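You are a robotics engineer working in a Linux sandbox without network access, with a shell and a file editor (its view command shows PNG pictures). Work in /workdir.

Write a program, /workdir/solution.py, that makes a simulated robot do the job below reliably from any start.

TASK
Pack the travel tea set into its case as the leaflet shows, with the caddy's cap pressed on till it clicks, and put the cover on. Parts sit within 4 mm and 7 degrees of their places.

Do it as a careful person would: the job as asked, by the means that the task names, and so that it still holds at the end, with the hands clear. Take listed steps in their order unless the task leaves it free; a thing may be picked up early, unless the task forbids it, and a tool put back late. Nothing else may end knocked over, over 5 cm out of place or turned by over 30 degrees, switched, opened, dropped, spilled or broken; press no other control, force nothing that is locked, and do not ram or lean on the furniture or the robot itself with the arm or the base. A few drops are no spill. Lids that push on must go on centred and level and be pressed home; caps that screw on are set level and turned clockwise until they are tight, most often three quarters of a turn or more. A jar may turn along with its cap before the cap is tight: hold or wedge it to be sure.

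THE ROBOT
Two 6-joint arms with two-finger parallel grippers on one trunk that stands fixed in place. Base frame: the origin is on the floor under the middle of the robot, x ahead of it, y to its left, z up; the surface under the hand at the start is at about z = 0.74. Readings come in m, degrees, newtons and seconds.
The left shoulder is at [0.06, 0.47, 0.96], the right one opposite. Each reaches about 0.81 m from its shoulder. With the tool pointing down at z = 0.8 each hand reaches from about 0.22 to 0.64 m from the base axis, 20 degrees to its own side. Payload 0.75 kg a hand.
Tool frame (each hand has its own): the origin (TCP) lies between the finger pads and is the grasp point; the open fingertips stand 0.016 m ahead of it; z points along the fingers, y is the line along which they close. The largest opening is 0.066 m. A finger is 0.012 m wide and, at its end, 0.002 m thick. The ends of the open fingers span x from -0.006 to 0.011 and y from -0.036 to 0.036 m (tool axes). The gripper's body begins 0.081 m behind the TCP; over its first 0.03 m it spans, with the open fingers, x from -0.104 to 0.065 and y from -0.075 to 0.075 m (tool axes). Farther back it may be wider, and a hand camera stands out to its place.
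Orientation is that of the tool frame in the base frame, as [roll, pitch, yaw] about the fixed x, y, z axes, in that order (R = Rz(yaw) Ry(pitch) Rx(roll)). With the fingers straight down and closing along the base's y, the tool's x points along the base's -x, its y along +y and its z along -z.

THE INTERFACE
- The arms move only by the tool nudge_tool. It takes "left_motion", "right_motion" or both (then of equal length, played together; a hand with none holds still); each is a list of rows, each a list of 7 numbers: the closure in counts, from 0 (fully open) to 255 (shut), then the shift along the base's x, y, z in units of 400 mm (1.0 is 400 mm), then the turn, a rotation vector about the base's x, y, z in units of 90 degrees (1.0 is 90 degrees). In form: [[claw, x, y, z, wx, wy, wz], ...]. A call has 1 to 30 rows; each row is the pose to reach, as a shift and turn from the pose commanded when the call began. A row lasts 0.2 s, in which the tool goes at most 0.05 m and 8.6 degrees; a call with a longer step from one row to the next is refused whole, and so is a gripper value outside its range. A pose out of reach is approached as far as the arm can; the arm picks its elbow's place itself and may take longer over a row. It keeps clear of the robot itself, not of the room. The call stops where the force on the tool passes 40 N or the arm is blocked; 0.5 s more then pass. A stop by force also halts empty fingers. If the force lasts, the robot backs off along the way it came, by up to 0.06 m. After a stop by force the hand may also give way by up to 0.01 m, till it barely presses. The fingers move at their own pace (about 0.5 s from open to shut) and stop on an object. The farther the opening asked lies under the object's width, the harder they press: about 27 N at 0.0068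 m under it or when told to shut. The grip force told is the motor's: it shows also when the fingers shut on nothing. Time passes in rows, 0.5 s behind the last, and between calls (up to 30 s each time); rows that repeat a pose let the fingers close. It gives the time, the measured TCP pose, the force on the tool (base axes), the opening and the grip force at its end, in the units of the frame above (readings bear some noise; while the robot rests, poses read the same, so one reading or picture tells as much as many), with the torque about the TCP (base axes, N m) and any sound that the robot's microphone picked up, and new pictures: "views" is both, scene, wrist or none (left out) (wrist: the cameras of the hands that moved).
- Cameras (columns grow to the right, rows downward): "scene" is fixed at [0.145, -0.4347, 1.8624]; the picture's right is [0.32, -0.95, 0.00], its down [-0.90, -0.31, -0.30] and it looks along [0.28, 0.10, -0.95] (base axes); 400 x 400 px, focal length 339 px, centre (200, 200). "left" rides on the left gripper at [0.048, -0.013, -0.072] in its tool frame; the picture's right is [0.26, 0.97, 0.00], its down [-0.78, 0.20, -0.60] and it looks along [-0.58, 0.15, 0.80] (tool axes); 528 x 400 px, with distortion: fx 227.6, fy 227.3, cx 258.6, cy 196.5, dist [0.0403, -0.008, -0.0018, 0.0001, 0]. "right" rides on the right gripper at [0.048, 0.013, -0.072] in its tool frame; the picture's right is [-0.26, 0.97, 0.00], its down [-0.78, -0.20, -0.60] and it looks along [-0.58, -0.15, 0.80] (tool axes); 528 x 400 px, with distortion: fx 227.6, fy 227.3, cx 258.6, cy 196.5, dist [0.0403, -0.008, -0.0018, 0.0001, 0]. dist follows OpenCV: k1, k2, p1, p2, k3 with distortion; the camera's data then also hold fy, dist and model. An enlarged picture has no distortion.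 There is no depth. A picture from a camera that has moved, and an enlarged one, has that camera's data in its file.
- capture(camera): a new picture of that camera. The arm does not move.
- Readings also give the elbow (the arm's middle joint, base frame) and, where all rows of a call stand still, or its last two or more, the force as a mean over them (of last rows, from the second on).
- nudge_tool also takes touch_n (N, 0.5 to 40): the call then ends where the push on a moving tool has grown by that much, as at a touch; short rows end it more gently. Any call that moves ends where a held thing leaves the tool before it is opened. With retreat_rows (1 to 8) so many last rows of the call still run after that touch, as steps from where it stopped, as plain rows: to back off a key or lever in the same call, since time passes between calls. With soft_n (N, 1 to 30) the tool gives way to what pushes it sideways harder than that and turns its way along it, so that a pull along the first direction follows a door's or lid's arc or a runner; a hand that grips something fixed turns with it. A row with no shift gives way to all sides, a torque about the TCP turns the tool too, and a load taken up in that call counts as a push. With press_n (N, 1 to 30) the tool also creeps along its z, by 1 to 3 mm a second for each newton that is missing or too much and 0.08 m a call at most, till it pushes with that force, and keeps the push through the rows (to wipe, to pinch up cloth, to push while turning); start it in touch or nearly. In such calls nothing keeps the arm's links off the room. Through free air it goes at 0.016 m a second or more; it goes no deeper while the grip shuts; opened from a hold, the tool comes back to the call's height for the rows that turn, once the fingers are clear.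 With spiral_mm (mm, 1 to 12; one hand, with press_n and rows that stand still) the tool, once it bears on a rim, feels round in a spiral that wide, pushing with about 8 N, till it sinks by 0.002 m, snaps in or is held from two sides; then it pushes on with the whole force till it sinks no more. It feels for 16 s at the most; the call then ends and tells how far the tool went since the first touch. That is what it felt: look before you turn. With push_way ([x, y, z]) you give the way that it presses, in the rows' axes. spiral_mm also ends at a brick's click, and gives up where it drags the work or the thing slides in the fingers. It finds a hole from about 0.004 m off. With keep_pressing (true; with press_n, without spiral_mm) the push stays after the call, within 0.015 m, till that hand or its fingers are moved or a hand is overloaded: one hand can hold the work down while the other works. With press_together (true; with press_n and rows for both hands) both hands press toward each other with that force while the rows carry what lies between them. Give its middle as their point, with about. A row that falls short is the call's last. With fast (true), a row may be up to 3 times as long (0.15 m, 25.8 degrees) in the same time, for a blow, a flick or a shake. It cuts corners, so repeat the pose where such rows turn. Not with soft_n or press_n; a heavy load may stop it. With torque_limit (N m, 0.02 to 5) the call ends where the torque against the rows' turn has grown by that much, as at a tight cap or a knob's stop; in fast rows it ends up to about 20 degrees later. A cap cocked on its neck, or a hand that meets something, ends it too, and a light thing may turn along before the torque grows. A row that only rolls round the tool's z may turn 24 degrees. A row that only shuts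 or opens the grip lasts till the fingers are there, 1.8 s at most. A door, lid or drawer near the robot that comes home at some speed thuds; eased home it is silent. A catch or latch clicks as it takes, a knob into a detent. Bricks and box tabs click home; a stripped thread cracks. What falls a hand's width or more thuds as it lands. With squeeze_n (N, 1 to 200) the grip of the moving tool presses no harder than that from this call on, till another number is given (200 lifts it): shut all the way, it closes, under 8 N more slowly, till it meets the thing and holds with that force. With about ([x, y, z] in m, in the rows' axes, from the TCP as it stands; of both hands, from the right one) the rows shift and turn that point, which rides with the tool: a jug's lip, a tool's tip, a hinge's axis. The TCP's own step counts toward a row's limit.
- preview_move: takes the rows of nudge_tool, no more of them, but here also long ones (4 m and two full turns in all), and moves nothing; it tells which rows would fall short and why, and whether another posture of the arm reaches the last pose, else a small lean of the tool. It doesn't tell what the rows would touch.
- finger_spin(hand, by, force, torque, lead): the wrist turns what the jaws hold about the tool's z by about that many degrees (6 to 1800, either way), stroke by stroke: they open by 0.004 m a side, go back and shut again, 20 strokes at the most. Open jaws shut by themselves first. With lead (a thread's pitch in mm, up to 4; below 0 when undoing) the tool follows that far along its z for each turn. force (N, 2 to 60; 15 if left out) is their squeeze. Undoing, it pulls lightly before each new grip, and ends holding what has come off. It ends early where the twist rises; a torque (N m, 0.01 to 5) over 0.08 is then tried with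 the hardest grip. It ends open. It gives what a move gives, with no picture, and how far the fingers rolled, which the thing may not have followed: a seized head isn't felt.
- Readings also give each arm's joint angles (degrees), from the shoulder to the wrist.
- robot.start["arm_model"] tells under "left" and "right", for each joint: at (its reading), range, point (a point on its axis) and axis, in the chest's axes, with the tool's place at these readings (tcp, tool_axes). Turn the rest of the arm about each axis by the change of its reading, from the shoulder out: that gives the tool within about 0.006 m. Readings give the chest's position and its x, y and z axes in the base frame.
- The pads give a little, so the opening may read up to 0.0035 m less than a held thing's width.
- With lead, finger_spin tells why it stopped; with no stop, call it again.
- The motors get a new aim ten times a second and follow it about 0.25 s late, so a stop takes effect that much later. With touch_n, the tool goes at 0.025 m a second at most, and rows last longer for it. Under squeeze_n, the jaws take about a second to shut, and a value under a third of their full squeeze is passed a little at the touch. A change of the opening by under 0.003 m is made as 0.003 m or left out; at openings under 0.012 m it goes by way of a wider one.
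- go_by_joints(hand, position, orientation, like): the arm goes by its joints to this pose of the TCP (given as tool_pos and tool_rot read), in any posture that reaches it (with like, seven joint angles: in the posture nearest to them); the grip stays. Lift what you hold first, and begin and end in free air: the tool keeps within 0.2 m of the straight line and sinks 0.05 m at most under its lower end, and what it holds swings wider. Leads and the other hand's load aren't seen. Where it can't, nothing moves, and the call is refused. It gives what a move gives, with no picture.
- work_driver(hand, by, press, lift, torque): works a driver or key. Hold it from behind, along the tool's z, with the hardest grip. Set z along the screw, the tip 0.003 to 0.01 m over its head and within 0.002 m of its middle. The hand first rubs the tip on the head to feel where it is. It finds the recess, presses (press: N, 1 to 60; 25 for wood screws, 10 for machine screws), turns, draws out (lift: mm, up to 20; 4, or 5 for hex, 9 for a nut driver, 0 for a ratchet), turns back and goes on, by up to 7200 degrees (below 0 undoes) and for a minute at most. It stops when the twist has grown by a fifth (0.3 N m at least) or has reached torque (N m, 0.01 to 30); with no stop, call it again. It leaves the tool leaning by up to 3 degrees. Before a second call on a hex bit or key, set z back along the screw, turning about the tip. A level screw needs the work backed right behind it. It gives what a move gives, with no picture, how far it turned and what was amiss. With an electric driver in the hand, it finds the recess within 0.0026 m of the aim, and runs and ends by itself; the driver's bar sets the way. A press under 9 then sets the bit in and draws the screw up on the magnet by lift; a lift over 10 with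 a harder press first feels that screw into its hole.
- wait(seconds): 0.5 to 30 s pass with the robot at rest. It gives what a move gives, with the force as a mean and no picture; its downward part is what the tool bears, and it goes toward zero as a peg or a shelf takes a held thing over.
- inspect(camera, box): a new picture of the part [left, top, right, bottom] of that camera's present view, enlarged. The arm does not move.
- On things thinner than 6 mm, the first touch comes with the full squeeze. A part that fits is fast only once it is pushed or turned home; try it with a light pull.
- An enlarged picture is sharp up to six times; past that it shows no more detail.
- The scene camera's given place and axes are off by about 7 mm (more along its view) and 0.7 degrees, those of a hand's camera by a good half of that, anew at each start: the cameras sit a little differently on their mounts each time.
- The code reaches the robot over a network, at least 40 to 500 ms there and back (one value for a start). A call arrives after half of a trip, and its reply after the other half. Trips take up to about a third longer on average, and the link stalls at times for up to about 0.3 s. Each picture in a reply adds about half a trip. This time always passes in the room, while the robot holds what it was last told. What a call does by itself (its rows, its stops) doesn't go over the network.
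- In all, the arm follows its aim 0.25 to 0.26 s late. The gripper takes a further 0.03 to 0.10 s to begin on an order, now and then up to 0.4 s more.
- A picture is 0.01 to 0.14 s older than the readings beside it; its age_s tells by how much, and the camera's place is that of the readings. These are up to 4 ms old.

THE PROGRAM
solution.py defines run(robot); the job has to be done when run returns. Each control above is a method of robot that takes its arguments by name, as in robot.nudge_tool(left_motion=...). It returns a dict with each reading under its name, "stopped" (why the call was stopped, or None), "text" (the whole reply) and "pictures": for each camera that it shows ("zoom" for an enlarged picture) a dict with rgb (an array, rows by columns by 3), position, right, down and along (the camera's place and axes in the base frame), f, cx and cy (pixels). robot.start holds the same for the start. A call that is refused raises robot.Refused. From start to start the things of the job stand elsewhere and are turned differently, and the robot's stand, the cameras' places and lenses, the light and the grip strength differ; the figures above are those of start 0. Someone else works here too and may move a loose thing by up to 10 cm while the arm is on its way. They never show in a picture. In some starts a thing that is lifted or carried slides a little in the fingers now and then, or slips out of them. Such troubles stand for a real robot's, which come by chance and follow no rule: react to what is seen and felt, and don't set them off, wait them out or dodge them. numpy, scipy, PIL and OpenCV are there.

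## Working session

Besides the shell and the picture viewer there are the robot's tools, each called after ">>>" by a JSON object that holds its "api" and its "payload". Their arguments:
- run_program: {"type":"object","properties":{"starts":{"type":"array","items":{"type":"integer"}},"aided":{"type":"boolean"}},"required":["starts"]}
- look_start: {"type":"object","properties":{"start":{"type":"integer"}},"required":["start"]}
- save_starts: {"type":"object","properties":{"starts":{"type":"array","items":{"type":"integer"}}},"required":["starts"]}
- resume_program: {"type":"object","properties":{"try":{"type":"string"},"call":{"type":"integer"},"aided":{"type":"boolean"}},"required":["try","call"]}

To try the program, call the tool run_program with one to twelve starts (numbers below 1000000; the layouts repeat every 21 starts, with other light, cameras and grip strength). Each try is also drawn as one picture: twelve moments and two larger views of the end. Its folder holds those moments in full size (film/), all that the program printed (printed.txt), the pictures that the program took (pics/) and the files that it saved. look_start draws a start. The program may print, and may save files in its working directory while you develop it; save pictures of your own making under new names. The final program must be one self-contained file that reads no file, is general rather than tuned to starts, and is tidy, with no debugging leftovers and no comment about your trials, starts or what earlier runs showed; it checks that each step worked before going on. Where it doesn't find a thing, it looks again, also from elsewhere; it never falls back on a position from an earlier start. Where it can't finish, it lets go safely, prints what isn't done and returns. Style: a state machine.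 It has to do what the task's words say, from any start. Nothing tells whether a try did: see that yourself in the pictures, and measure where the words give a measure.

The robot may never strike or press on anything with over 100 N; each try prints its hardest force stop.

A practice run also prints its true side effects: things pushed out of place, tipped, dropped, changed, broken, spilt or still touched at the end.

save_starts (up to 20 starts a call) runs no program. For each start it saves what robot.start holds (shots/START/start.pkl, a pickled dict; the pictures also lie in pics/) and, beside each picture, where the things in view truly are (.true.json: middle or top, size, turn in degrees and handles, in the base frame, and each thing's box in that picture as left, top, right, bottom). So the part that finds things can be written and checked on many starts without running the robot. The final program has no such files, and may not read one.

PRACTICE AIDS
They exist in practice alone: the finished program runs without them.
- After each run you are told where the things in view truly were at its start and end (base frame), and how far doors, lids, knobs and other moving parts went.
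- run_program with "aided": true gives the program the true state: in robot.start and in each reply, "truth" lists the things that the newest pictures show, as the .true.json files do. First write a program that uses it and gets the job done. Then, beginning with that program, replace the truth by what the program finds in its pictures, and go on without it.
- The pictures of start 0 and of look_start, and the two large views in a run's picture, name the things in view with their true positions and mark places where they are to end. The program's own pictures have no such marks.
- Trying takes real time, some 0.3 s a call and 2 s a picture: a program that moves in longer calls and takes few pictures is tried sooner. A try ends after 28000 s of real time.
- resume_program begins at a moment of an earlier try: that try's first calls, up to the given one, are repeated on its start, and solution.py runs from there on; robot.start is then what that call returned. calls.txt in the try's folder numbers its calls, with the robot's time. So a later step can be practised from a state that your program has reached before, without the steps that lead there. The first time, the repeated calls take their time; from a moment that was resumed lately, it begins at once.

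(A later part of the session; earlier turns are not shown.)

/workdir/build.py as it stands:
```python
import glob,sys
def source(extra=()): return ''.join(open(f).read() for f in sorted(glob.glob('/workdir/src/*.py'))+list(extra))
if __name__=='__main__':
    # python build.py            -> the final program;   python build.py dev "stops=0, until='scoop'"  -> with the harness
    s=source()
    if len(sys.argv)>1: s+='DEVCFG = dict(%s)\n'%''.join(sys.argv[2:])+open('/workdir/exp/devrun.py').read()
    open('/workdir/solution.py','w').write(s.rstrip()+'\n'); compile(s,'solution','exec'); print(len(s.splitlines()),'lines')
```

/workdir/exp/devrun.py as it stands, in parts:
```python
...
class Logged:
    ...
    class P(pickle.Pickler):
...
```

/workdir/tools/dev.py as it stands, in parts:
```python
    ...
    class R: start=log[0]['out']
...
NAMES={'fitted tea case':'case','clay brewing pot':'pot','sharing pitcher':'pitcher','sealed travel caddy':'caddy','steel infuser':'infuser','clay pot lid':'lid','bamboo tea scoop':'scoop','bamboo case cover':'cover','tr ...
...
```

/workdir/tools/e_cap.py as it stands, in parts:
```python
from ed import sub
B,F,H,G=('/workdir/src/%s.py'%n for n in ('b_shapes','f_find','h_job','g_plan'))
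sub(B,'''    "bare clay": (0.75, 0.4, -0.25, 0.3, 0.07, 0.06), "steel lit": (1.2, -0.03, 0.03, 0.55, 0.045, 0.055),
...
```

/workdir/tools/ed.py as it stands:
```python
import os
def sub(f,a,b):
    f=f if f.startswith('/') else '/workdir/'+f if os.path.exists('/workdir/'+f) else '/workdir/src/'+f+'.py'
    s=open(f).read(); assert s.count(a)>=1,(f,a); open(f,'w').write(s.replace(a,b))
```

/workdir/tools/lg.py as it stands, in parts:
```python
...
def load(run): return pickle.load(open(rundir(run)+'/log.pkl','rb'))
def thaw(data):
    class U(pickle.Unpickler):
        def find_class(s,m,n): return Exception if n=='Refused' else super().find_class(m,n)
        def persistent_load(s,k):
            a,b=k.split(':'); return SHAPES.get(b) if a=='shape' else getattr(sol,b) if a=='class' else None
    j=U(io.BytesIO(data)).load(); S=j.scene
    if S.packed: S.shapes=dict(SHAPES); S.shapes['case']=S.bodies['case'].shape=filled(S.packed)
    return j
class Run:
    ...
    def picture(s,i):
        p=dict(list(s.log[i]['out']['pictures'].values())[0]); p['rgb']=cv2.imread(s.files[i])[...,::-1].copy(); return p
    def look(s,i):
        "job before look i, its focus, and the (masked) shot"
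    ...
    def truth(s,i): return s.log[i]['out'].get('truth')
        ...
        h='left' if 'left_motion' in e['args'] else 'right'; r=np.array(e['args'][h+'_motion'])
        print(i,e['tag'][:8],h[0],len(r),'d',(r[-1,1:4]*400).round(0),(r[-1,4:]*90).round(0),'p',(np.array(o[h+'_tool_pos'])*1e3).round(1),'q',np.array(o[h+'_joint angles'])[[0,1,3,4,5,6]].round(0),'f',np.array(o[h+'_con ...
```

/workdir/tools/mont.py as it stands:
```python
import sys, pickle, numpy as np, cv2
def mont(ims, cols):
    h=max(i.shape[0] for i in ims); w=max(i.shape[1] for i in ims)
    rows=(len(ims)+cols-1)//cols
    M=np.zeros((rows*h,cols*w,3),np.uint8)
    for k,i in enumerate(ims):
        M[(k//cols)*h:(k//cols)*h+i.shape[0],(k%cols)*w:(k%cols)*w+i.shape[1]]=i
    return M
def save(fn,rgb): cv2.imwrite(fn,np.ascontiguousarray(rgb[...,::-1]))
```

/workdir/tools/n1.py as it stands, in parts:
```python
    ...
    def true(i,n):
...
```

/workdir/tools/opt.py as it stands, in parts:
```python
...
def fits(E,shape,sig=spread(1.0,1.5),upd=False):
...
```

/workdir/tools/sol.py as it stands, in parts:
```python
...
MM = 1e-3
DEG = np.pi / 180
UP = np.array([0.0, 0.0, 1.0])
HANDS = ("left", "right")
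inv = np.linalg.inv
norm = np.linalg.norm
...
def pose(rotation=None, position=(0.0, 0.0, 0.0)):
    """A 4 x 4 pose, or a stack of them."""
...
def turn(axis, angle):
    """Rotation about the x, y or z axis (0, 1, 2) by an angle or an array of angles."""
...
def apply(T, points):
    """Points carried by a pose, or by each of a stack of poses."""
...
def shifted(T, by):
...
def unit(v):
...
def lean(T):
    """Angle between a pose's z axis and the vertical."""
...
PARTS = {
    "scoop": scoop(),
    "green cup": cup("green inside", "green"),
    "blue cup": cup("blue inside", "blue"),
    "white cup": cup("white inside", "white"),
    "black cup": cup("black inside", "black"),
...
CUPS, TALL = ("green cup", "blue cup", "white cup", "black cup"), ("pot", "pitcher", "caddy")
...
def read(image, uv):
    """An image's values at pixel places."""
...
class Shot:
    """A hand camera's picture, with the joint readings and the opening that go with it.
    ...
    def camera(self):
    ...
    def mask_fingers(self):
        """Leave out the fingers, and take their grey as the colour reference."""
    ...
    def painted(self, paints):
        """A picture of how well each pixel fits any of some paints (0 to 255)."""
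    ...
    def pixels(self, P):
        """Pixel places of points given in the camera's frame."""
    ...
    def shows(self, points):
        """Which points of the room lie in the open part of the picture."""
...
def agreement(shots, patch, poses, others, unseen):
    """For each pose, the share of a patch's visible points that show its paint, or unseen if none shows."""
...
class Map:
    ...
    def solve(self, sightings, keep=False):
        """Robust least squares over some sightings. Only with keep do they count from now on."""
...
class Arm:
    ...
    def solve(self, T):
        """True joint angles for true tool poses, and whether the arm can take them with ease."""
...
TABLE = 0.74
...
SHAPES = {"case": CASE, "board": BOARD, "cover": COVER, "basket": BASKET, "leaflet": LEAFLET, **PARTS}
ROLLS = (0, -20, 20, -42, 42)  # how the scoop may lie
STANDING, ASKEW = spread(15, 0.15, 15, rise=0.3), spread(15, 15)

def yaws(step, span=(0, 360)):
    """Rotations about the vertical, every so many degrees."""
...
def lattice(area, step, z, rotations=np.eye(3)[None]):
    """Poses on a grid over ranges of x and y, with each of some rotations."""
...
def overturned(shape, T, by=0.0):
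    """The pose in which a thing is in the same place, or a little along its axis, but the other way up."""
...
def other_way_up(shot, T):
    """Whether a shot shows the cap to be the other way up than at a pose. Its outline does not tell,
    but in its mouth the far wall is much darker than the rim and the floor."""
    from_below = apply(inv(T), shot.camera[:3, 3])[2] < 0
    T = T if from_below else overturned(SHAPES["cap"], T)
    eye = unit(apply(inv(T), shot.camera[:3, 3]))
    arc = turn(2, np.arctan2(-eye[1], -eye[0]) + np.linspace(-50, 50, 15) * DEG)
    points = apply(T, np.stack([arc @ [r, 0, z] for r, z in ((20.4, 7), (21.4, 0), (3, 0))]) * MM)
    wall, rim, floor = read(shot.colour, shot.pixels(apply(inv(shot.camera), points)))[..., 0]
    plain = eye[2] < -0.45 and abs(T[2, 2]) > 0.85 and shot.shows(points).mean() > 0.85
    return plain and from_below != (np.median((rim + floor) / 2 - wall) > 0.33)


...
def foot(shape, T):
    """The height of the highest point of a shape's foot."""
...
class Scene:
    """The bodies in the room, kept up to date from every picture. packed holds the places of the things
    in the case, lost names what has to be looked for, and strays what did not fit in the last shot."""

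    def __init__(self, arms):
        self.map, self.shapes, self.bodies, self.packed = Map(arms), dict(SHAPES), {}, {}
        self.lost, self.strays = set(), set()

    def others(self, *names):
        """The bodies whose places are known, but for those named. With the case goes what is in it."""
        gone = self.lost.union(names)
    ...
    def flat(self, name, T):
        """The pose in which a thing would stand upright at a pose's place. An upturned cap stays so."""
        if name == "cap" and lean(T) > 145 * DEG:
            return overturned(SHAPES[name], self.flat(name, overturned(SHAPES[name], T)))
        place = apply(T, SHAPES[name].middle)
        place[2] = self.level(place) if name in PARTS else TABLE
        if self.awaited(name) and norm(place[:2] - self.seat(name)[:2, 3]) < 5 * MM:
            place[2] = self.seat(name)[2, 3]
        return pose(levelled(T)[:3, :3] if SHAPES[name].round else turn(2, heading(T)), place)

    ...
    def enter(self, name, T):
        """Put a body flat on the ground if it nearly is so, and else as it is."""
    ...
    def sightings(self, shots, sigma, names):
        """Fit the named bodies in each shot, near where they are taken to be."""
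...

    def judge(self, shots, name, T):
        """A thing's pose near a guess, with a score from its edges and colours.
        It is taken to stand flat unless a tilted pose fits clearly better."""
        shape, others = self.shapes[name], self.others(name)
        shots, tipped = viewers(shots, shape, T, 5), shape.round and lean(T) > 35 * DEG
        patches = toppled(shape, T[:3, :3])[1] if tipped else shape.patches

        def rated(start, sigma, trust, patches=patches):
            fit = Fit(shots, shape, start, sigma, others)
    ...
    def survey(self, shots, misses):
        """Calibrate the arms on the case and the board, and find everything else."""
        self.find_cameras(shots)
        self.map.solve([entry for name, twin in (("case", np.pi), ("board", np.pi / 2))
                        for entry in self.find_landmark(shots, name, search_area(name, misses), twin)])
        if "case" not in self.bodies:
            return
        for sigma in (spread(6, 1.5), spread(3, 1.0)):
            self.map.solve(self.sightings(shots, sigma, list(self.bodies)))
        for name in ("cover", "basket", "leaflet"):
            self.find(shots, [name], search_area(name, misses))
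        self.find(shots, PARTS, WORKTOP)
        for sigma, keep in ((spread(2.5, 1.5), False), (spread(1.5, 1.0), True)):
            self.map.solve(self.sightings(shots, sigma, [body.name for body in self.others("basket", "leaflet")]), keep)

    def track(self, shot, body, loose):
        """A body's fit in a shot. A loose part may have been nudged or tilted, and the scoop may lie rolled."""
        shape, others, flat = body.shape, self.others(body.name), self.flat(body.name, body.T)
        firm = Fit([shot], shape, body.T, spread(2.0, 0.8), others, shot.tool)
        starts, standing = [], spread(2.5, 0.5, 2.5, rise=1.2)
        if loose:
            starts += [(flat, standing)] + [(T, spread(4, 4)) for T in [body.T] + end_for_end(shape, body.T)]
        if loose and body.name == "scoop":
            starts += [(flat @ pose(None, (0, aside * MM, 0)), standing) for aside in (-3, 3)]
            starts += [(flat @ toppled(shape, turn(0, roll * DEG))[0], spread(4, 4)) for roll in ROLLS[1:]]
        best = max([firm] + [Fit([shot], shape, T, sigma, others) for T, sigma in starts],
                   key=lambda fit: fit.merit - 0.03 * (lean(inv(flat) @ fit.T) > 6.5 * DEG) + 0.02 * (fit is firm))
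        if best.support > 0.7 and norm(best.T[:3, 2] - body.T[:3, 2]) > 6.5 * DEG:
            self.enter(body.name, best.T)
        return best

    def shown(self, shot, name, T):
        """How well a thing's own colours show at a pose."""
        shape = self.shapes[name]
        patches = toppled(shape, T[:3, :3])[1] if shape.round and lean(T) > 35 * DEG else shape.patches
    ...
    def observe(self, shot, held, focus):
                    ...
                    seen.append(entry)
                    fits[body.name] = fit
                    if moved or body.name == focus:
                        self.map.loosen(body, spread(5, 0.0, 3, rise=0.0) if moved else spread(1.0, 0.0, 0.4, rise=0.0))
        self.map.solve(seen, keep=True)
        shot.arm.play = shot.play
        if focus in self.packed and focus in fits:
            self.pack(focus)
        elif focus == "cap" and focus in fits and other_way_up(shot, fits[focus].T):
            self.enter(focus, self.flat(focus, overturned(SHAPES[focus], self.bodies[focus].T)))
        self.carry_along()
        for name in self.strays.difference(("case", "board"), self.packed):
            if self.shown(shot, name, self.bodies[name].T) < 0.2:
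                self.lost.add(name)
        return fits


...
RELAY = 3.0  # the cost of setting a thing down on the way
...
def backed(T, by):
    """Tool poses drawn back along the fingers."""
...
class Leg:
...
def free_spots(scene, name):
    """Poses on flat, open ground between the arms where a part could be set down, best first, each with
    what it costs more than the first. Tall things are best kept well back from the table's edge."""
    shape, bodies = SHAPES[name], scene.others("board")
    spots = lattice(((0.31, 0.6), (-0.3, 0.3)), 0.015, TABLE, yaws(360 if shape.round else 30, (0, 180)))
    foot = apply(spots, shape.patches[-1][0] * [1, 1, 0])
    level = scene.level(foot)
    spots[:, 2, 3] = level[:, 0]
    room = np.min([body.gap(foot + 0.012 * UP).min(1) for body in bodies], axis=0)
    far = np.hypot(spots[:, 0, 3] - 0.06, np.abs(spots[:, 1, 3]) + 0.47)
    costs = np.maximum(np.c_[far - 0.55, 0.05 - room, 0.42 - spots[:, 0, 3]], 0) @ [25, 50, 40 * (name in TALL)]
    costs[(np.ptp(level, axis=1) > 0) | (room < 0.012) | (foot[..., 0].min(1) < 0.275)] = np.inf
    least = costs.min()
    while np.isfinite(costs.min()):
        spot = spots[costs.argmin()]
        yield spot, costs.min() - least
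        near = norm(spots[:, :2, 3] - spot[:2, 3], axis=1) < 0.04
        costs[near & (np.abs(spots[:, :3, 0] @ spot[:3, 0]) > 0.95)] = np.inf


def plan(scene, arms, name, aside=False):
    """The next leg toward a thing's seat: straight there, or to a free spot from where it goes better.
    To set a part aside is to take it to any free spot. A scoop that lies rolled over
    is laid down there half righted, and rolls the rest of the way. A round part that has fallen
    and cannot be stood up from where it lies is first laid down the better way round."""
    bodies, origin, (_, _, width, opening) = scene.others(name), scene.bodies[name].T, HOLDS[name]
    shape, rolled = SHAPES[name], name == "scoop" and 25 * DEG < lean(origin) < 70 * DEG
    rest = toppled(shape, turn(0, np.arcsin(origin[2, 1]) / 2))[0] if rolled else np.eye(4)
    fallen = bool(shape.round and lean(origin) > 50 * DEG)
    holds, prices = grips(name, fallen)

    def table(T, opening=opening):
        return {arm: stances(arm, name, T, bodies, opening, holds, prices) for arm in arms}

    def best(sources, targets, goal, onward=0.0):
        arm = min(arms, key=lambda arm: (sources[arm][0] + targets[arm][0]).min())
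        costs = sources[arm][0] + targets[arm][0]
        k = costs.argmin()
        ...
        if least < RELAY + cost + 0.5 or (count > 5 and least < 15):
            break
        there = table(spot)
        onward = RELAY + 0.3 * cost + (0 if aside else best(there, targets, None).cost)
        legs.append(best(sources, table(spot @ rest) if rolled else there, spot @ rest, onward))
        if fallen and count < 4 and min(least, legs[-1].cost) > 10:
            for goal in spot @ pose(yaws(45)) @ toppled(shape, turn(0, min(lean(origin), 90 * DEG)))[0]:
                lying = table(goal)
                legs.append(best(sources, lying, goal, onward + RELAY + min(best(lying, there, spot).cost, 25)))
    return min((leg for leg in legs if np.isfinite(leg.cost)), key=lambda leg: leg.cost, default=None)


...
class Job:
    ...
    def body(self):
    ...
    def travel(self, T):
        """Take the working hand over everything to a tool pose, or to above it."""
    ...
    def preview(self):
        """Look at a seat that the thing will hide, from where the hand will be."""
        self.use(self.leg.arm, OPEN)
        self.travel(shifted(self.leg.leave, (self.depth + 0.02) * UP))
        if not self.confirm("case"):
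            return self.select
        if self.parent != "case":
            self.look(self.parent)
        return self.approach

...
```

View /workdir/out/m1.png

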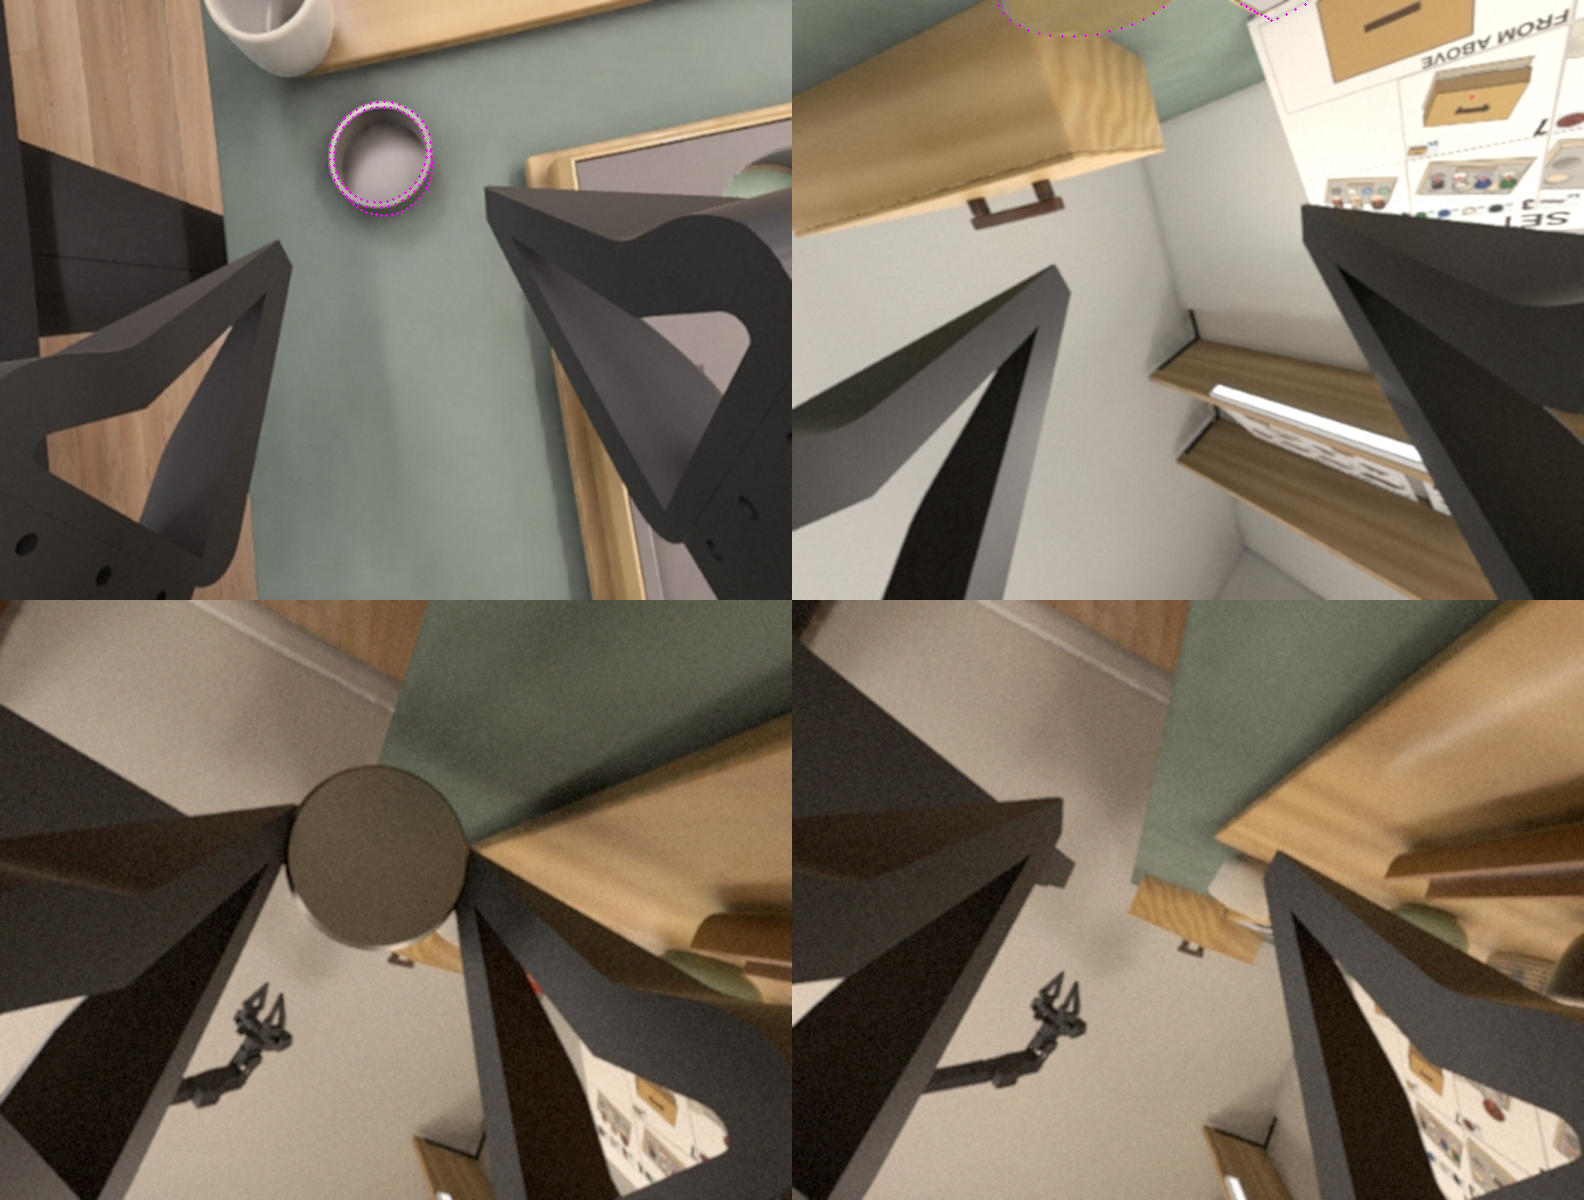

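```bash
cd /workdir && python - <<'EOF'
import json,glob
for s in range(21):
    seen={}
    for f in glob.glob(f'shots/{s}/pics/*.true.json'):
        j=json.load(open(f)); L=j if isinstance(j,list) else j.get('things') or list(j.values())[0]
        for t in L:
            if t['name'] in('tea ware board','bamboo washing basket','travel tea set leaflet','fitted tea case'): seen[t['name'].split()[-1]]=t.get('centre') or t.get('middle')
    print(s,seen)
EOF
for d in runs/0[12]*_start3 runs/*start24 runs/*start45 runs/*start108 runs/*start213 runs/*start234; do [ -f $d/trace.txt ] && echo $d && grep "^==" $d/trace.txt | grep -v seat | cut -c1-80; done
```

```text
0 {'case': [0.482, -0.362, 0.753], 'board': [0.46, -0.03, 0.744], 'basket': [0.5, 0.3, 0.777]}
1 {'case': [0.495, -0.157, 0.753], 'board': [0.46, 0.17, 0.744]}
2 {'case': [0.48, -0.354, 0.753], 'board': [0.46, -0.03, 0.744], 'basket': [0.5, 0.3, 0.777]}
3 {'case': [0.567, -0.213, 0.753], 'board': [0.51, 0.12, 0.744]}
4 {'case': [0.508, -0.169, 0.753], 'board': [0.46, 0.17, 0.744], 'basket': [0.5, 0.5, 0.777]}
5 {'case': [0.465, -0.171, 0.753], 'board': [0.46, 0.17, 0.744], 'basket': [0.5, 0.5, 0.777]}
6 {'case': [0.505, -0.137, 0.753], 'board': [0.46, 0.17, 0.744], 'basket': [0.5, 0.5, 0.777]}
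7 {'case': [0.475, -0.103, 0.753], 'board': [0.46, 0.27, 0.744]}
8 {'case': [0.504, -0.164, 0.753], 'board': [0.46, 0.17, 0.744], 'basket': [0.5, 0.5, 0.777]}
9 {'case': [0.474, -0.21, 0.753], 'board': [0.46, 0.17, 0.744]}
10 {'case': [0.514, -0.263, 0.753], 'board': [0.456, 0.066, 0.744]}
11 {'case': [0.524, -0.156, 0.753], 'board': [0.46, 0.17, 0.744]}
12 {'case': [0.502, -0.188, 0.753], 'board': [0.46, 0.17, 0.744]}
13 {'case': [0.407, -0.239, 0.753], 'board': [0.46, 0.17, 0.744]}
14 {'case': [0.462, -0.147, 0.753], 'board': [0.455, 0.155, 0.744]}
15 {'case': [0.491, -0.148, 0.753], 'board': [0.46, 0.17, 0.744], 'basket': [0.5, 0.5, 0.777]}
16 {'case': [0.479, -0.276, 0.753], 'board': [0.46, 0.07, 0.744]}
17 {'case': [0.518, -0.242, 0.753], 'board': [0.46, 0.17, 0.744]}
18 {'case': [0.49, -0.145, 0.753], 'board': [0.46, 0.17, 0.744], 'basket': [0.5, 0.5, 0.777]}
19 {'case': [0.473, -0.21, 0.753], 'board': [0.46, 0.17, 0.744]}
20 {'case': [0.499, -0.145, 0.753], 'board': [0.46, 0.17, 0.744], 'basket': [0.5, 0.5, 0.777]}
runs/019_start3
== scoop left cost 3.4 tilt 0/0 [0.31, 0.015, 0.74] t=70 cpu=35 wall=104
== black cup left cost 3.0 tilt 0/0 [0.31, -0.015, 0.74] t=322 cpu=48 wall=252
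== blue cup left cost 3.0 tilt 0/0 [0.31, -0.015, 0.74] t=421 cpu=51 wall=311
== pitcher left cost 4.0 tilt 18/18 [0.31, -0.015, 0.74] t=559 cpu=59 wall=393
== caddy left cost 7.4 tilt 40/40 [0.31, -0.015, 0.74] t=660 cpu=65 wall=456
== pot left cost 8.3 tilt 33/33 [0.325, -0.045, 0.74] t=770 cpu=69 wall=518
== cap left cost 4.0 tilt 9/9 [0.31, -0.015, 0.74] t=873 cpu=74 wall=578
runs/024_start3
== scoop left cost 3.5 tilt 0/0 [0.31, 0.015, 0.74] t=74 cpu=34 wall=251
== blue cup left cost 3.0 tilt 0/0 [0.31, -0.015, 0.74] t=300 cpu=51 wall=482
== black cup left cost 3.0 tilt 1/0 [0.31, -0.015, 0.74] t=398 cpu=56 wall=586
== pitcher left cost 4.0 tilt 18/18 [0.31, -0.015, 0.74] t=559 cpu=65 wall=717
== caddy left cost 7.6 tilt 33/33 [0.31, -0.06, 0.74] t=659 cpu=72 wall=806
== pot left cost 8.0 tilt 33/33 [0.325, -0.045, 0.74] t=766 cpu=79 wall=906
== cap left cost 3.8 tilt 9/9 [0.31, -0.015, 0.74] t=871 cpu=86 wall=1016
== lid left cost 4.7 tilt 1/0 [0.385, 0.03, 0.748] t=1024 cpu=96 wall=1160
runs/029_start213
== black cup left cost 3.0 tilt 0/0 [0.31, -0.015, 0.74] t=136 cpu=31 wall=188
== pitcher left cost 2.3 tilt 9/9 [0.31, -0.015, 0.74] t=231 cpu=37 wall=270
== pitcher left cost 2.0 tilt 9/9 [0.31, -0.015, 0.74] t=282 cpu=38 wall=310
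== caddy left cost 6.2 tilt 40/40 [0.31, -0.06, 0.74] t=368 cpu=45 wall=394
== pot left cost 6.5 tilt 33/33 [0.37, -0.06, 0.74] t=418 cpu=53 wall=441
== pot left cost 7.6 tilt 40/40 [0.37, -0.105, 0.74] t=463 cpu=57 wall=482
runs/030_start234
== pitcher left cost 2.4 tilt 18/18 [0.31, 0.045, 0.74] t=70 cpu=28 wall=165
== caddy left cost 6.1 tilt 40/40 [0.31, -0.105, 0.74] t=199 cpu=35 wall=265
== pot left cost 7.2 tilt 33/33 [0.325, -0.12, 0.74] t=302 cpu=38 wall=351
```

```bash
cd /workdir/tools && cat > z13.py <<'EOF'
from lg import *
for d in sorted(glob.glob('../runs/036*')+glob.glob('../runs/028*')):
    d=os.path.basename(d); R=Run(d); xs=np.arange(.18,.40,.002); ys=np.arange(-.5,.3,.01); P=np.stack(np.meshgrid(xs,ys,[TABLE]),-1)[:,:,0]; num=np.zeros(len(xs)); den=num+1e-9
    ks=[k[1] for k in R.snaps if k[0]=='look' and k[1] in R.files and R.snaps[k][0] not in (None,'case')][:14]
    for i in ks:
        j,f,sh=R.look(i); C=apply(inv(sh.camera),P.reshape(-1,3)); ok=(sh.shows(P.reshape(-1,3))&(norm(C,axis=1)<.35)&(C[:,2]>0)).reshape(P.shape[:2])
        g=read(sh.painted(('table',)),sh.pixels(C)).reshape(P.shape[:2])>100; num+=(g&ok).sum(0); den+=ok.sum(0)
    r=num/den; k=np.flatnonzero((r>.25)&(den>20))
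    print(d,int(d.split('start')[1])%21,'edge',xs[k[0]].round(3) if len(k) else None,'board',j.scene.bodies['board'].T[:2,3].round(3),flush=True)
EOF
python z13.py
```

```text
028_start200 11 edge 0.252 board [0.46 0.17]
028_start201 12 edge 0.254 board [0.46 0.17]
028_start202 13 edge 0.256 board [0.47 0.17]
028_start203 14 edge 0.25 board [0.46 0.15]
028_start204 15 edge 0.254 board [0.46 0.17]
028_start205 16 edge 0.254 board [0.46 0.07]
028_start206 17 edge 0.252 board [0.46 0.17]
028_start207 18 edge 0.254 board [0.46 0.17]
028_start208 19 edge 0.254 board [0.46 0.17]
028_start209 20 edge 0.252 board [0.46 0.17]
028_start210 0 edge 0.254 board [ 0.46 -0.03]
028_start211 1 edge 0.252 board [0.46 0.17]
036_start1 1 edge 0.254 board [0.46 0.17]
036_start11 11 edge 0.252 board [0.46 0.17]
036_start15 15 edge 0.252 board [0.46 0.17]
036_start19 19 edge 0.256 board [0.46 0.17]
036_start2 2 edge None board [ 0.47 -0.03]
036_start3 3 edge 0.302 board [0.51 0.12]
036_start336 0 edge 0.256 board [ 0.47 -0.03]
036_start4 4 edge 0.254 board [0.46 0.17]
036_start5 5 edge 0.254 board [0.46 0.17]
036_start7 7 edge 0.308 board [0.46 0.27]
036_start8 8 edge 0.252 board [0.46 0.17]
036_start9 9 edge 0.252 board [0.46 0.17]
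```

```bash
cd /workdir/tools && cat > z14.py <<'EOF'
from lg import *
cap=PARTS['cap']; out=[]
def raw(shot,T):
    T=T if apply(inv(T),shot.camera[:3,3])[2]<0 else overturned(cap,T)
    eye=unit(apply(inv(T),shot.camera[:3,3])); arc=turn(2,np.arctan2(-eye[1],-eye[0])+np.linspace(-50,50,15)*DEG)
    points=apply(T,np.stack([arc@[r,0,z] for r,z in ((20.4,7),(21.4,0),(3,0),(-8,0),(20.4,11),(20.4,4))])*MM)
    v=read(shot.colour,shot.pixels(apply(inv(shot.camera),points)))[...,0]
    return np.arccos(-eye[2])/DEG,shot.shows(points[:3]).mean(),v
for d in sorted(glob.glob('../runs/03[56]*')+glob.glob('../runs/028*')+glob.glob('../runs/025*')):
    d=os.path.basename(d); R=Run(d)
    for k in R.snaps:
        if k[0]!='look' or k[1] not in R.files or R.snaps[k][0]!='cap': continue
        t=[t for t in R.truth(k[1]) or [] if NAMES.get(t['name'])=='cap']
        if not t or 30<t[0]['tilt']<150: continue
        try: j,f,sh=R.look(k[1])
        except Exception as e: break
        S=j.scene; b=S.bodies['cap']
        if norm(b.middle-t[0]['centre'])>.015: continue
        for wrong in (0,1):
            if wrong: S.enter('cap',S.flat('cap',overturned(cap,b.T)))
            fit=S.track(sh,b,True)
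            if fit.support>.6 and abs(fit.T[2,2])>.85: out.append((d,k[1],t[0]['tilt']>90,lean(fit.T)>1.5,fit.support,*raw(sh,fit.T)))
pickle.dump(out,open('../out/capway.pkl','wb'))
EOF
time python z14.py; cat > z15.py <<'EOF'
from dev import *
out=pickle.load(open('../out/capway.pkl','rb'))
for name,f in (('now',lambda v:np.median((v[1]+v[2])/2-v[0])),('rim',lambda v:np.median(v[1]-v[0])),('rim-minwall',lambda v:np.median(v[1]-v[[0,4,5]].min(0))),('mix',lambda v:np.median((v[1]+v[3])/2-v[[0,4,5]].min(0)))):
    for up in (0,1):
        for bel in (0,1):
            rows=[o for o in out if o[2]==up and o[3]==bel and o[5]<63 and o[6]>.85]; v=np.array([f(o[7]) for o in rows])
            print(name,'truly upturned' if up else 'upright','believed upturned' if bel else 'believed upright',len(v),np.percentile(v,[0,2,10,50,90,98,100]))
for o in out:
    if o[2] and o[5]<63 and o[6]>.85: print(o[:5],round(o[5]),np.median(o[7],1))
EOF
python z15.py | cut -c1-170
```

```text
now upright believed upright 221 [-0.15 -0.13 -0.11 -0.08 -0.02  0.08  0.16]
now upright believed upturned 200 [-0.36 -0.3  -0.22 -0.14 -0.02  0.01  0.03]
now truly upturned believed upright 20 [0.4  0.4  0.4  0.89 1.01 1.09 1.1 ]
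now truly upturned believed upturned 20 [0.42 0.43 0.44 0.96 1.13 1.17 1.17]
rim upright believed upright 221 [-0.29 -0.21 -0.17 -0.11 -0.05  0.14  0.29]
rim upright believed upturned 200 [-0.59 -0.51 -0.38 -0.25 -0.06 -0.02  0.05]
rim truly upturned believed upright 20 [0.3  0.3  0.37 0.82 0.95 1.02 1.03]
rim truly upturned believed upturned 20 [0.4  0.4  0.45 1.03 1.14 1.19 1.2 ]
rim-minwall upright believed upright 221 [-0.28 -0.19 -0.17 -0.1  -0.04  0.16  0.3 ]
rim-minwall upright believed upturned 200 [-0.58 -0.5  -0.37 -0.24 -0.04 -0.01  0.08]
rim-minwall truly upturned believed upright 20 [0.3  0.3  0.4  0.89 1.06 1.11 1.12]
rim-minwall truly upturned believed upturned 20 [0.4  0.4  0.52 1.09 1.24 1.28 1.28]
mix upright believed upright 221 [-0.27 -0.19 -0.16 -0.09 -0.    0.14  0.2 ]
mix upright believed upturned 200 [-0.45 -0.38 -0.26 -0.16 -0.02  0.06  0.08]
mix truly upturned believed upright 20 [0.48 0.48 0.49 0.96 1.11 1.21 1.21]
mix truly upturned believed upturned 20 [0.53 0.54 0.55 1.03 1.18 1.28 1.28]
('035_start12', 171, True, np.False_, 0.8764540230373891) 20 [0.25 1.17 1.23 1.21 0.21 0.34]
('035_start12', 171, True, np.True_, 0.9253228168823624) 20 [0.3  1.35 1.23 1.21 0.2  0.39]
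('035_start12', 194, True, np.False_, 0.8589810045254114) 11 [0.26 1.14 1.27 1.19 0.27 0.29]
('035_start12', 194, True, np.True_, 0.9287215248268653) 19 [0.33 1.36 1.23 1.21 0.21 0.42]
('035_start17', 166, True, np.False_, 0.8703163330010283) 12 [0.35 1.28 1.43 1.35 0.43 0.37]
('035_start17', 166, True, np.True_, 0.9189649829864642) 19 [0.45 1.5  1.42 1.36 0.37 0.51]
('035_start17', 198, True, np.False_, 0.8678350290191256) 10 [0.33 1.26 1.41 1.33 0.42 0.35]
('035_start17', 198, True, np.True_, 0.9145450117626613) 18 [0.45 1.46 1.41 1.34 0.37 0.51]
('035_start17', 202, True, np.True_, 0.9747787352198697) 9 [0.3  1.02 0.93 0.97 0.31 0.33]
('035_start17', 202, True, np.False_, 0.9697651951677232) 9 [0.3  0.87 0.93 0.98 0.32 0.3 ]
('035_start17', 204, True, np.True_, 0.8574390436883528) 7 [0.31 1.11 0.92 0.83 0.23 0.34]
('035_start17', 204, True, np.False_, 0.6915789348620477) 13 [0.03 0.72 0.93 0.8  0.08 0.18]
('036_start11', 161, True, np.False_, 0.9397772717794706) 19 [0.44 0.74 0.95 1.11 0.58 0.46]
('036_start11', 161, True, np.True_, 0.929775475528693) 17 [0.44 0.86 0.94 1.13 0.48 0.48]
('036_start11', 176, True, np.False_, 0.8233344326455523) 3 [0.66 1.42 1.56 1.44 0.82 0.64]
('036_start11', 176, True, np.True_, 0.9716674165021627) 3 [0.67 1.71 1.57 1.45 0.61 0.93]
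('036_start11', 193, True, np.False_, 0.9148210446337673) 19 [0.41 0.71 0.91 1.09 0.55 0.45]
('036_start11', 193, True, np.True_, 0.9122353834790887) 17 [0.43 0.85 0.9  1.1  0.44 0.47]
('036_start19', 132, True, np.False_, 0.9248462279237514) 27 [0.37 1.41 1.55 1.6  0.3  0.46]
('036_start19', 132, True, np.True_, 0.9317289552501239) 27 [0.41 1.64 1.54 1.6  0.33 0.48]
('036_start19', 144, True, np.False_, 0.9153312182353123) 27 [0.39 1.43 1.54 1.59 0.32 0.47]
('036_start19', 144, True, np.True_, 0.9116661969803116) 27 [0.41 1.63 1.53 1.59 0.34 0.48]
('036_start19', 172, True, np.True_, 0.9525350066807998) 23 [0.39 0.83 0.79 0.88 0.3  0.46]
('036_start19', 172, True, np.False_, 0.9669182584286459) 24 [0.34 0.71 0.79 0.88 0.31 0.44]
('036_start19', 174, True, np.True_, 0.8958339736515071) 12 [0.42 0.92 0.81 0.87 0.33 0.45]
('036_start19', 174, True, np.False_, 0.7613206729102617) 17 [0.45 1.02 0.78 0.87 0.34 0.46]
('036_start2', 130, True, np.False_, 0.876885533331165) 10 [0.53 1.41 1.58 1.45 0.48 0.57]
('036_start2', 130, True, np.True_, 0.8493062107169089) 18 [0.49 1.61 1.6  1.48 0.47 0.57]
('036_start336', 178, True, np.False_, 0.8879000694379561) 18 [0.54 1.22 1.31 1.26 0.49 0.57]
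('036_start336', 178, True, np.True_, 0.9020503686243219) 17 [0.55 1.38 1.31 1.26 0.5  0.62]
('036_start4', 139, True, np.False_, 0.8738585791122956) 19 [0.31 1.25 1.25 1.27 0.16 0.44]
('036_start4', 139, True, np.True_, 0.8874641766354665) 16 [0.28 1.29 1.26 1.27 0.31 0.36]
('036_start4', 144, True, np.True_, 0.9325681289619562) 24 [0.36 1.43 1.12 1.37 0.25 0.41]
('036_start4', 144, True, np.False_, 0.8826529269195947) 18 [0.32 1.25 1.23 1.36 0.26 0.36]
('036_start4', 154, True, np.False_, 0.9969197629759149) 17 [0.31 1.08 1.27 1.28 0.29 0.34]
('036_start4', 154, True, np.True_, 0.9142551828550677) 16 [0.33 1.31 1.26 1.28 0.28 0.39]
('036_start4', 159, True, np.True_, 0.9372034028750738) 23 [0.37 1.46 1.15 1.38 0.29 0.4 ]
('036_start4', 159, True, np.False_, 0.8827618474847981) 17 [0.41 1.26 1.25 1.37 0.32 0.43]
('036_start4', 161, True, np.True_, 0.8612999929798313) 18 [0.31 1.4  1.19 1.28 0.16 0.37]
('036_start4', 161, True, np.False_, 0.7410437166509151) 18 [0.37 1.28 1.11 1.28 0.28 0.46]
real	1m7.886s
user	1m7.407s
sys	0m1.297s
```

```bash
cd /workdir/tools && cat > e_cap3.py <<'EOF'
from ed import sub
B,F,H,G=('/workdir/src/%s.py'%n for n in ('b_shapes','f_find','h_job','g_plan'))
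sub(F,'''        elif focus == "cap" and focus in fits and other_way_up(shot, fits[focus].T):
            self.enter(focus, self.flat(focus, overturned(SHAPES[focus], self.bodies[focus].T)))
''','')
sub(F,'''        """A body's fit in a shot. A loose part may have been nudged or tilted, and the scoop may lie rolled."""''',
'''        """A body's fit in a shot. A loose part may have been nudged or tilted, the scoop may lie rolled,
        and the cap the other way up."""''')
sub(F,'''            self.enter(body.name, best.T)
        return best
''','''            self.enter(body.name, best.T)
        if loose and body.name == "cap" and best.support > 0.65 and other_way_up(shot, best.T):
            self.enter(body.name, self.flat(body.name, overturned(shape, best.T)))
            return self.track(shot, body, False)
        return best
''')
sub(F,'- wall) > 0.33)','- wall) > 0.3)')
sub(F,'''    in the case, lost names what has to be looked for, and strays what did not fit in the last shot."""''',
'''    in the case, lost names what has to be looked for, strays what did not fit in the last shot,
    and edge is the x at which the table begins."""''')
sub(F,'''        self.lost, self.strays = set(), set()
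''','''        self.lost, self.strays, self.edge = set(), set(), None
''')
sub(F,'''    def judge(self, shots, name, T):''','''    def find_edge(self, shots):
        """Find the nearest line across the worktop along which the table shows."""
        lines = pose(None, [(x, 0.0, TABLE) for x in np.arange(0.15, 0.45, 0.004)])
        share = agreement(shots, spots([(0, y, 0) for y in range(-500, 300, 20)], "table"), lines, self.others(), 0.0)
        self.edge = lines[np.argmax(share >= 0.5 * share.max()), 0, 3]

    def judge(self, shots, name, T):''')
sub(F,'''            self.map.solve(self.sightings(shots, sigma, [body.name for body in self.others("basket", "leaflet")]), keep)
''','''            self.map.solve(self.sightings(shots, sigma, [body.name for body in self.others("basket", "leaflet")]), keep)
        self.find_edge(shots)
''')
sub(G,'''    what it costs more than the first. Tall things are best kept well back from the table's edge."""
    shape, bodies = SHAPES[name], scene.others("board")
    spots = lattice(((0.31, 0.6), (-0.3, 0.3)), 0.015, TABLE, yaws(360 if shape.round else 30, (0, 180)))
''','''    what it costs more than the first. Things that may roll are best kept well back from the table's edge."""
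    shape, bodies = SHAPES[name], scene.others("board")
    rolls, front = name in TALL or lean(scene.bodies[name].T) > UPTURNED, max(scene.edge, 0.25)
    spots = lattice(((front + 0.06, 0.6), (-0.3, 0.3)), 0.015, TABLE, yaws(360 if shape.round else 30, (0, 180)))
''')
sub(G,'''0.42 - spots[:, 0, 3]], 0) @ [25, 50, 40 * (name in TALL)]
    costs[(np.ptp(level, axis=1) > 0) | (room < 0.012) | (foot[..., 0].min(1) < 0.275)] = np.inf''',
'''front + 0.17 - spots[:, 0, 3]], 0) @ [25, 50, 40 * rolls]
    costs[(np.ptp(level, axis=1) > 0) | (room < 0.012) | (foot[..., 0].min(1) < front + 0.025)] = np.inf''')
sub(G,'''    and cannot be stood up from where it lies is first laid down the better way round."""''',
'''    and cannot be stood up from where it lies is first laid down the better way round. One that is
    upside down and hemmed in is taken out into the open as it is."""''')
sub(G,'''                legs.append(best(sources, lying, goal, onward + RELAY + min(best(lying, there, spot).cost, 25)))
''','''                further = RELAY + min(best(lying, there, spot).cost, 25) + 3 * abs(goal[1, 2]) * upturned
                legs.append(best(sources, lying, goal, onward + further))
            if upturned:
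                goal = overturned(shape, spot)
                legs.append(best(sources, table(goal), goal, onward + 80))
''')
sub(G,'''    fallen = bool(shape.round and lean(origin) > 50 * DEG)
''','''    fallen, upturned = bool(shape.round and lean(origin) > 50 * DEG), lean(origin) > UPTURNED
''')
sub(F,'lean(T) > 145 * DEG:','lean(T) > UPTURNED:')
sub(F,'''STANDING, ASKEW =''','''UPTURNED = 145 * DEG  # the lean from which a thing is upside down
STANDING, ASKEW =''')
sub(H,'''        self.travel(shifted(self.leg.leave, (self.depth + 0.02) * UP))
''','''        slanting = lean(self.leg.leave) < 135 * DEG
        self.travel(backed(shifted(self.leg.leave, (self.depth + 0.02) * UP), 0.06 * slanting))
''')
EOF
python e_cap3.py && cat > z16.py <<'EOF'
from lg import *
for d in sorted(glob.glob('../runs/036*')+glob.glob('../runs/028*')+glob.glob('../runs/025*')):
    d=os.path.basename(d); R=Run(d); k=next(k for k in R.snaps if k[0]=='state' and k[2]=='select'); j=thaw(R.snaps[k]); shots=[]
    for i in sorted(R.files):
        if i>k[1]: break
        arm=j.arms[HANDS.index(R.log[i]['args']['camera'])]; arm.reply=dict(arm.reply,**{arm.hand+'_grip_width':.066}); sh=Shot(arm,R.picture(i)); sh.mask_fingers(); shots.append(sh)
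    S=j.scene; t=time.time(); S.find_edge(shots)
    lines=pose(None,[(x,0,TABLE) for x in np.arange(.2,.36,.012)]); share=agreement(shots,spots([(0,y,0) for y in range(-500,300,20)],'table'),lines,S.others(),0.)
    print(d,int(d.split('start')[1])%21,len(shots),'%.3f'%S.edge,'%.1fs'%(time.time()-t),share,flush=True)
EOF
python z16.py
```

```text
025_start1 1 17 0.254 0.2s [0.   0.   0.   0.   0.   0.92 0.91 0.91 0.91 0.94 0.92 0.92 0.91 0.92]
025_start14 14 17 0.250 0.2s [0.   0.   0.   0.   0.24 0.94 0.94 0.93 0.81 0.9  0.88 0.87 0.87 0.87]
025_start16 16 17 0.258 0.2s [0.   0.   0.   0.   0.   0.94 0.92 0.93 0.79 0.92 0.92 0.92 0.91 0.91]
025_start18 18 17 0.258 0.2s [0.   0.   0.   0.   0.   0.95 0.94 0.92 0.86 0.92 0.91 0.92 0.93 0.92]
025_start42 0 17 0.258 0.2s [0.   0.   0.   0.   0.   0.85 0.9  0.91 0.86 0.9  0.88 0.88 0.87 0.87]
025_start44 2 17 0.258 0.2s [0.   0.   0.   0.   0.   0.72 0.89 0.89 0.88 0.78 0.87 0.88 0.88 0.89]
025_start47 5 17 0.254 0.2s [0.   0.   0.   0.   0.   0.94 0.94 0.93 0.84 0.93 0.9  0.87 0.9  0.87]
025_start52 10 17 0.254 0.2s [0.   0.   0.   0.   0.   0.95 0.94 0.94 0.91 0.92 0.91 0.91 0.92 0.92]
025_start54 12 17 0.258 0.2s [0.   0.   0.   0.   0.   0.93 0.92 0.92 0.89 0.92 0.92 0.92 0.92 0.93]
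025_start55 13 17 0.258 0.2s [0.   0.   0.   0.   0.   0.87 0.93 0.93 0.85 0.9  0.89 0.88 0.89 0.87]
025_start58 16 17 0.258 0.2s [0.   0.   0.   0.   0.   0.9  0.91 0.9  0.8  0.9  0.89 0.89 0.9  0.9 ]
025_start61 19 17 0.254 0.2s [0.   0.   0.   0.   0.   0.94 0.92 0.93 0.87 0.9  0.93 0.93 0.92 0.9 ]
028_start200 11 17 0.254 0.1s [0.   0.   0.   0.   0.01 0.91 0.91 0.91 0.86 0.92 0.91 0.92 0.93 0.92]
028_start201 12 17 0.258 0.2s [0.   0.   0.   0.   0.   0.93 0.92 0.94 0.9  0.93 0.94 0.94 0.92 0.93]
028_start202 13 17 0.258 0.2s [0.   0.   0.   0.   0.   0.87 0.93 0.93 0.86 0.88 0.88 0.87 0.89 0.87]
028_start203 14 17 0.250 0.2s [0.   0.   0.   0.   0.26 0.93 0.92 0.91 0.79 0.88 0.86 0.87 0.87 0.87]
028_start204 15 17 0.254 0.1s [0.   0.   0.   0.   0.   0.96 0.96 0.95 0.89 0.95 0.95 0.95 0.96 0.96]
028_start205 16 17 0.258 0.1s [0.   0.   0.   0.   0.   0.94 0.91 0.91 0.79 0.92 0.89 0.91 0.9  0.91]
028_start206 17 17 0.254 0.2s [0.   0.   0.   0.   0.1  0.94 0.94 0.93 0.89 0.93 0.92 0.91 0.9  0.91]
028_start207 18 17 0.254 0.2s [0.   0.   0.   0.   0.   0.95 0.95 0.94 0.88 0.91 0.91 0.92 0.94 0.93]
028_start208 19 17 0.254 0.2s [0.   0.   0.   0.   0.   0.94 0.92 0.93 0.86 0.89 0.93 0.93 0.92 0.91]
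028_start209 20 17 0.254 0.1s [0.   0.   0.   0.   0.01 0.94 0.94 0.94 0.87 0.94 0.93 0.94 0.95 0.95]
028_start210 0 17 0.254 0.2s [0.   0.   0.   0.   0.01 0.93 0.91 0.92 0.82 0.92 0.9  0.89 0.88 0.88]
028_start211 1 17 0.254 0.2s [0.   0.   0.   0.   0.   0.93 0.93 0.94 0.89 0.93 0.92 0.91 0.91 0.92]
036_start1 1 17 0.254 0.2s [0.   0.   0.   0.   0.01 0.92 0.91 0.91 0.9  0.94 0.92 0.92 0.91 0.92]
036_start11 11 17 0.254 0.2s [0.   0.   0.   0.   0.01 0.93 0.93 0.93 0.88 0.94 0.93 0.94 0.94 0.94]
036_start15 15 17 0.254 0.1s [0.   0.   0.   0.   0.   0.96 0.96 0.94 0.89 0.95 0.95 0.95 0.95 0.95]
036_start19 19 17 0.254 0.1s [0.   0.   0.   0.   0.   0.95 0.92 0.94 0.89 0.91 0.94 0.94 0.94 0.92]
036_start2 2 17 0.262 0.2s [0.   0.   0.   0.   0.   0.69 0.88 0.89 0.88 0.82 0.86 0.87 0.88 0.89]
036_start3 3 17 0.302 0.2s [0.   0.   0.   0.   0.   0.   0.   0.   0.   0.96 0.96 0.95 0.85 0.9 ]
036_start336 0 17 0.258 0.2s [0.   0.   0.   0.   0.   0.85 0.83 0.84 0.81 0.86 0.84 0.83 0.83 0.81]
036_start4 4 17 0.254 0.2s [0.   0.   0.   0.   0.   0.93 0.92 0.92 0.82 0.89 0.9  0.9  0.9  0.9 ]
036_start5 5 17 0.254 0.2s [0.   0.   0.   0.   0.   0.94 0.95 0.94 0.8  0.92 0.72 0.86 0.9  0.87]
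036_start7 7 17 0.254 0.2s [0.   0.   0.   0.   0.   0.95 0.96 0.96 0.93 0.95 0.92 0.91 0.9  0.88]
036_start8 8 17 0.254 0.1s [0.   0.   0.   0.   0.04 0.95 0.95 0.95 0.83 0.95 0.95 0.95 0.95 0.94]
036_start9 9 17 0.254 0.1s [0.   0.   0.   0.   0.02 0.94 0.94 0.93 0.88 0.94 0.93 0.94 0.94 0.92]
```

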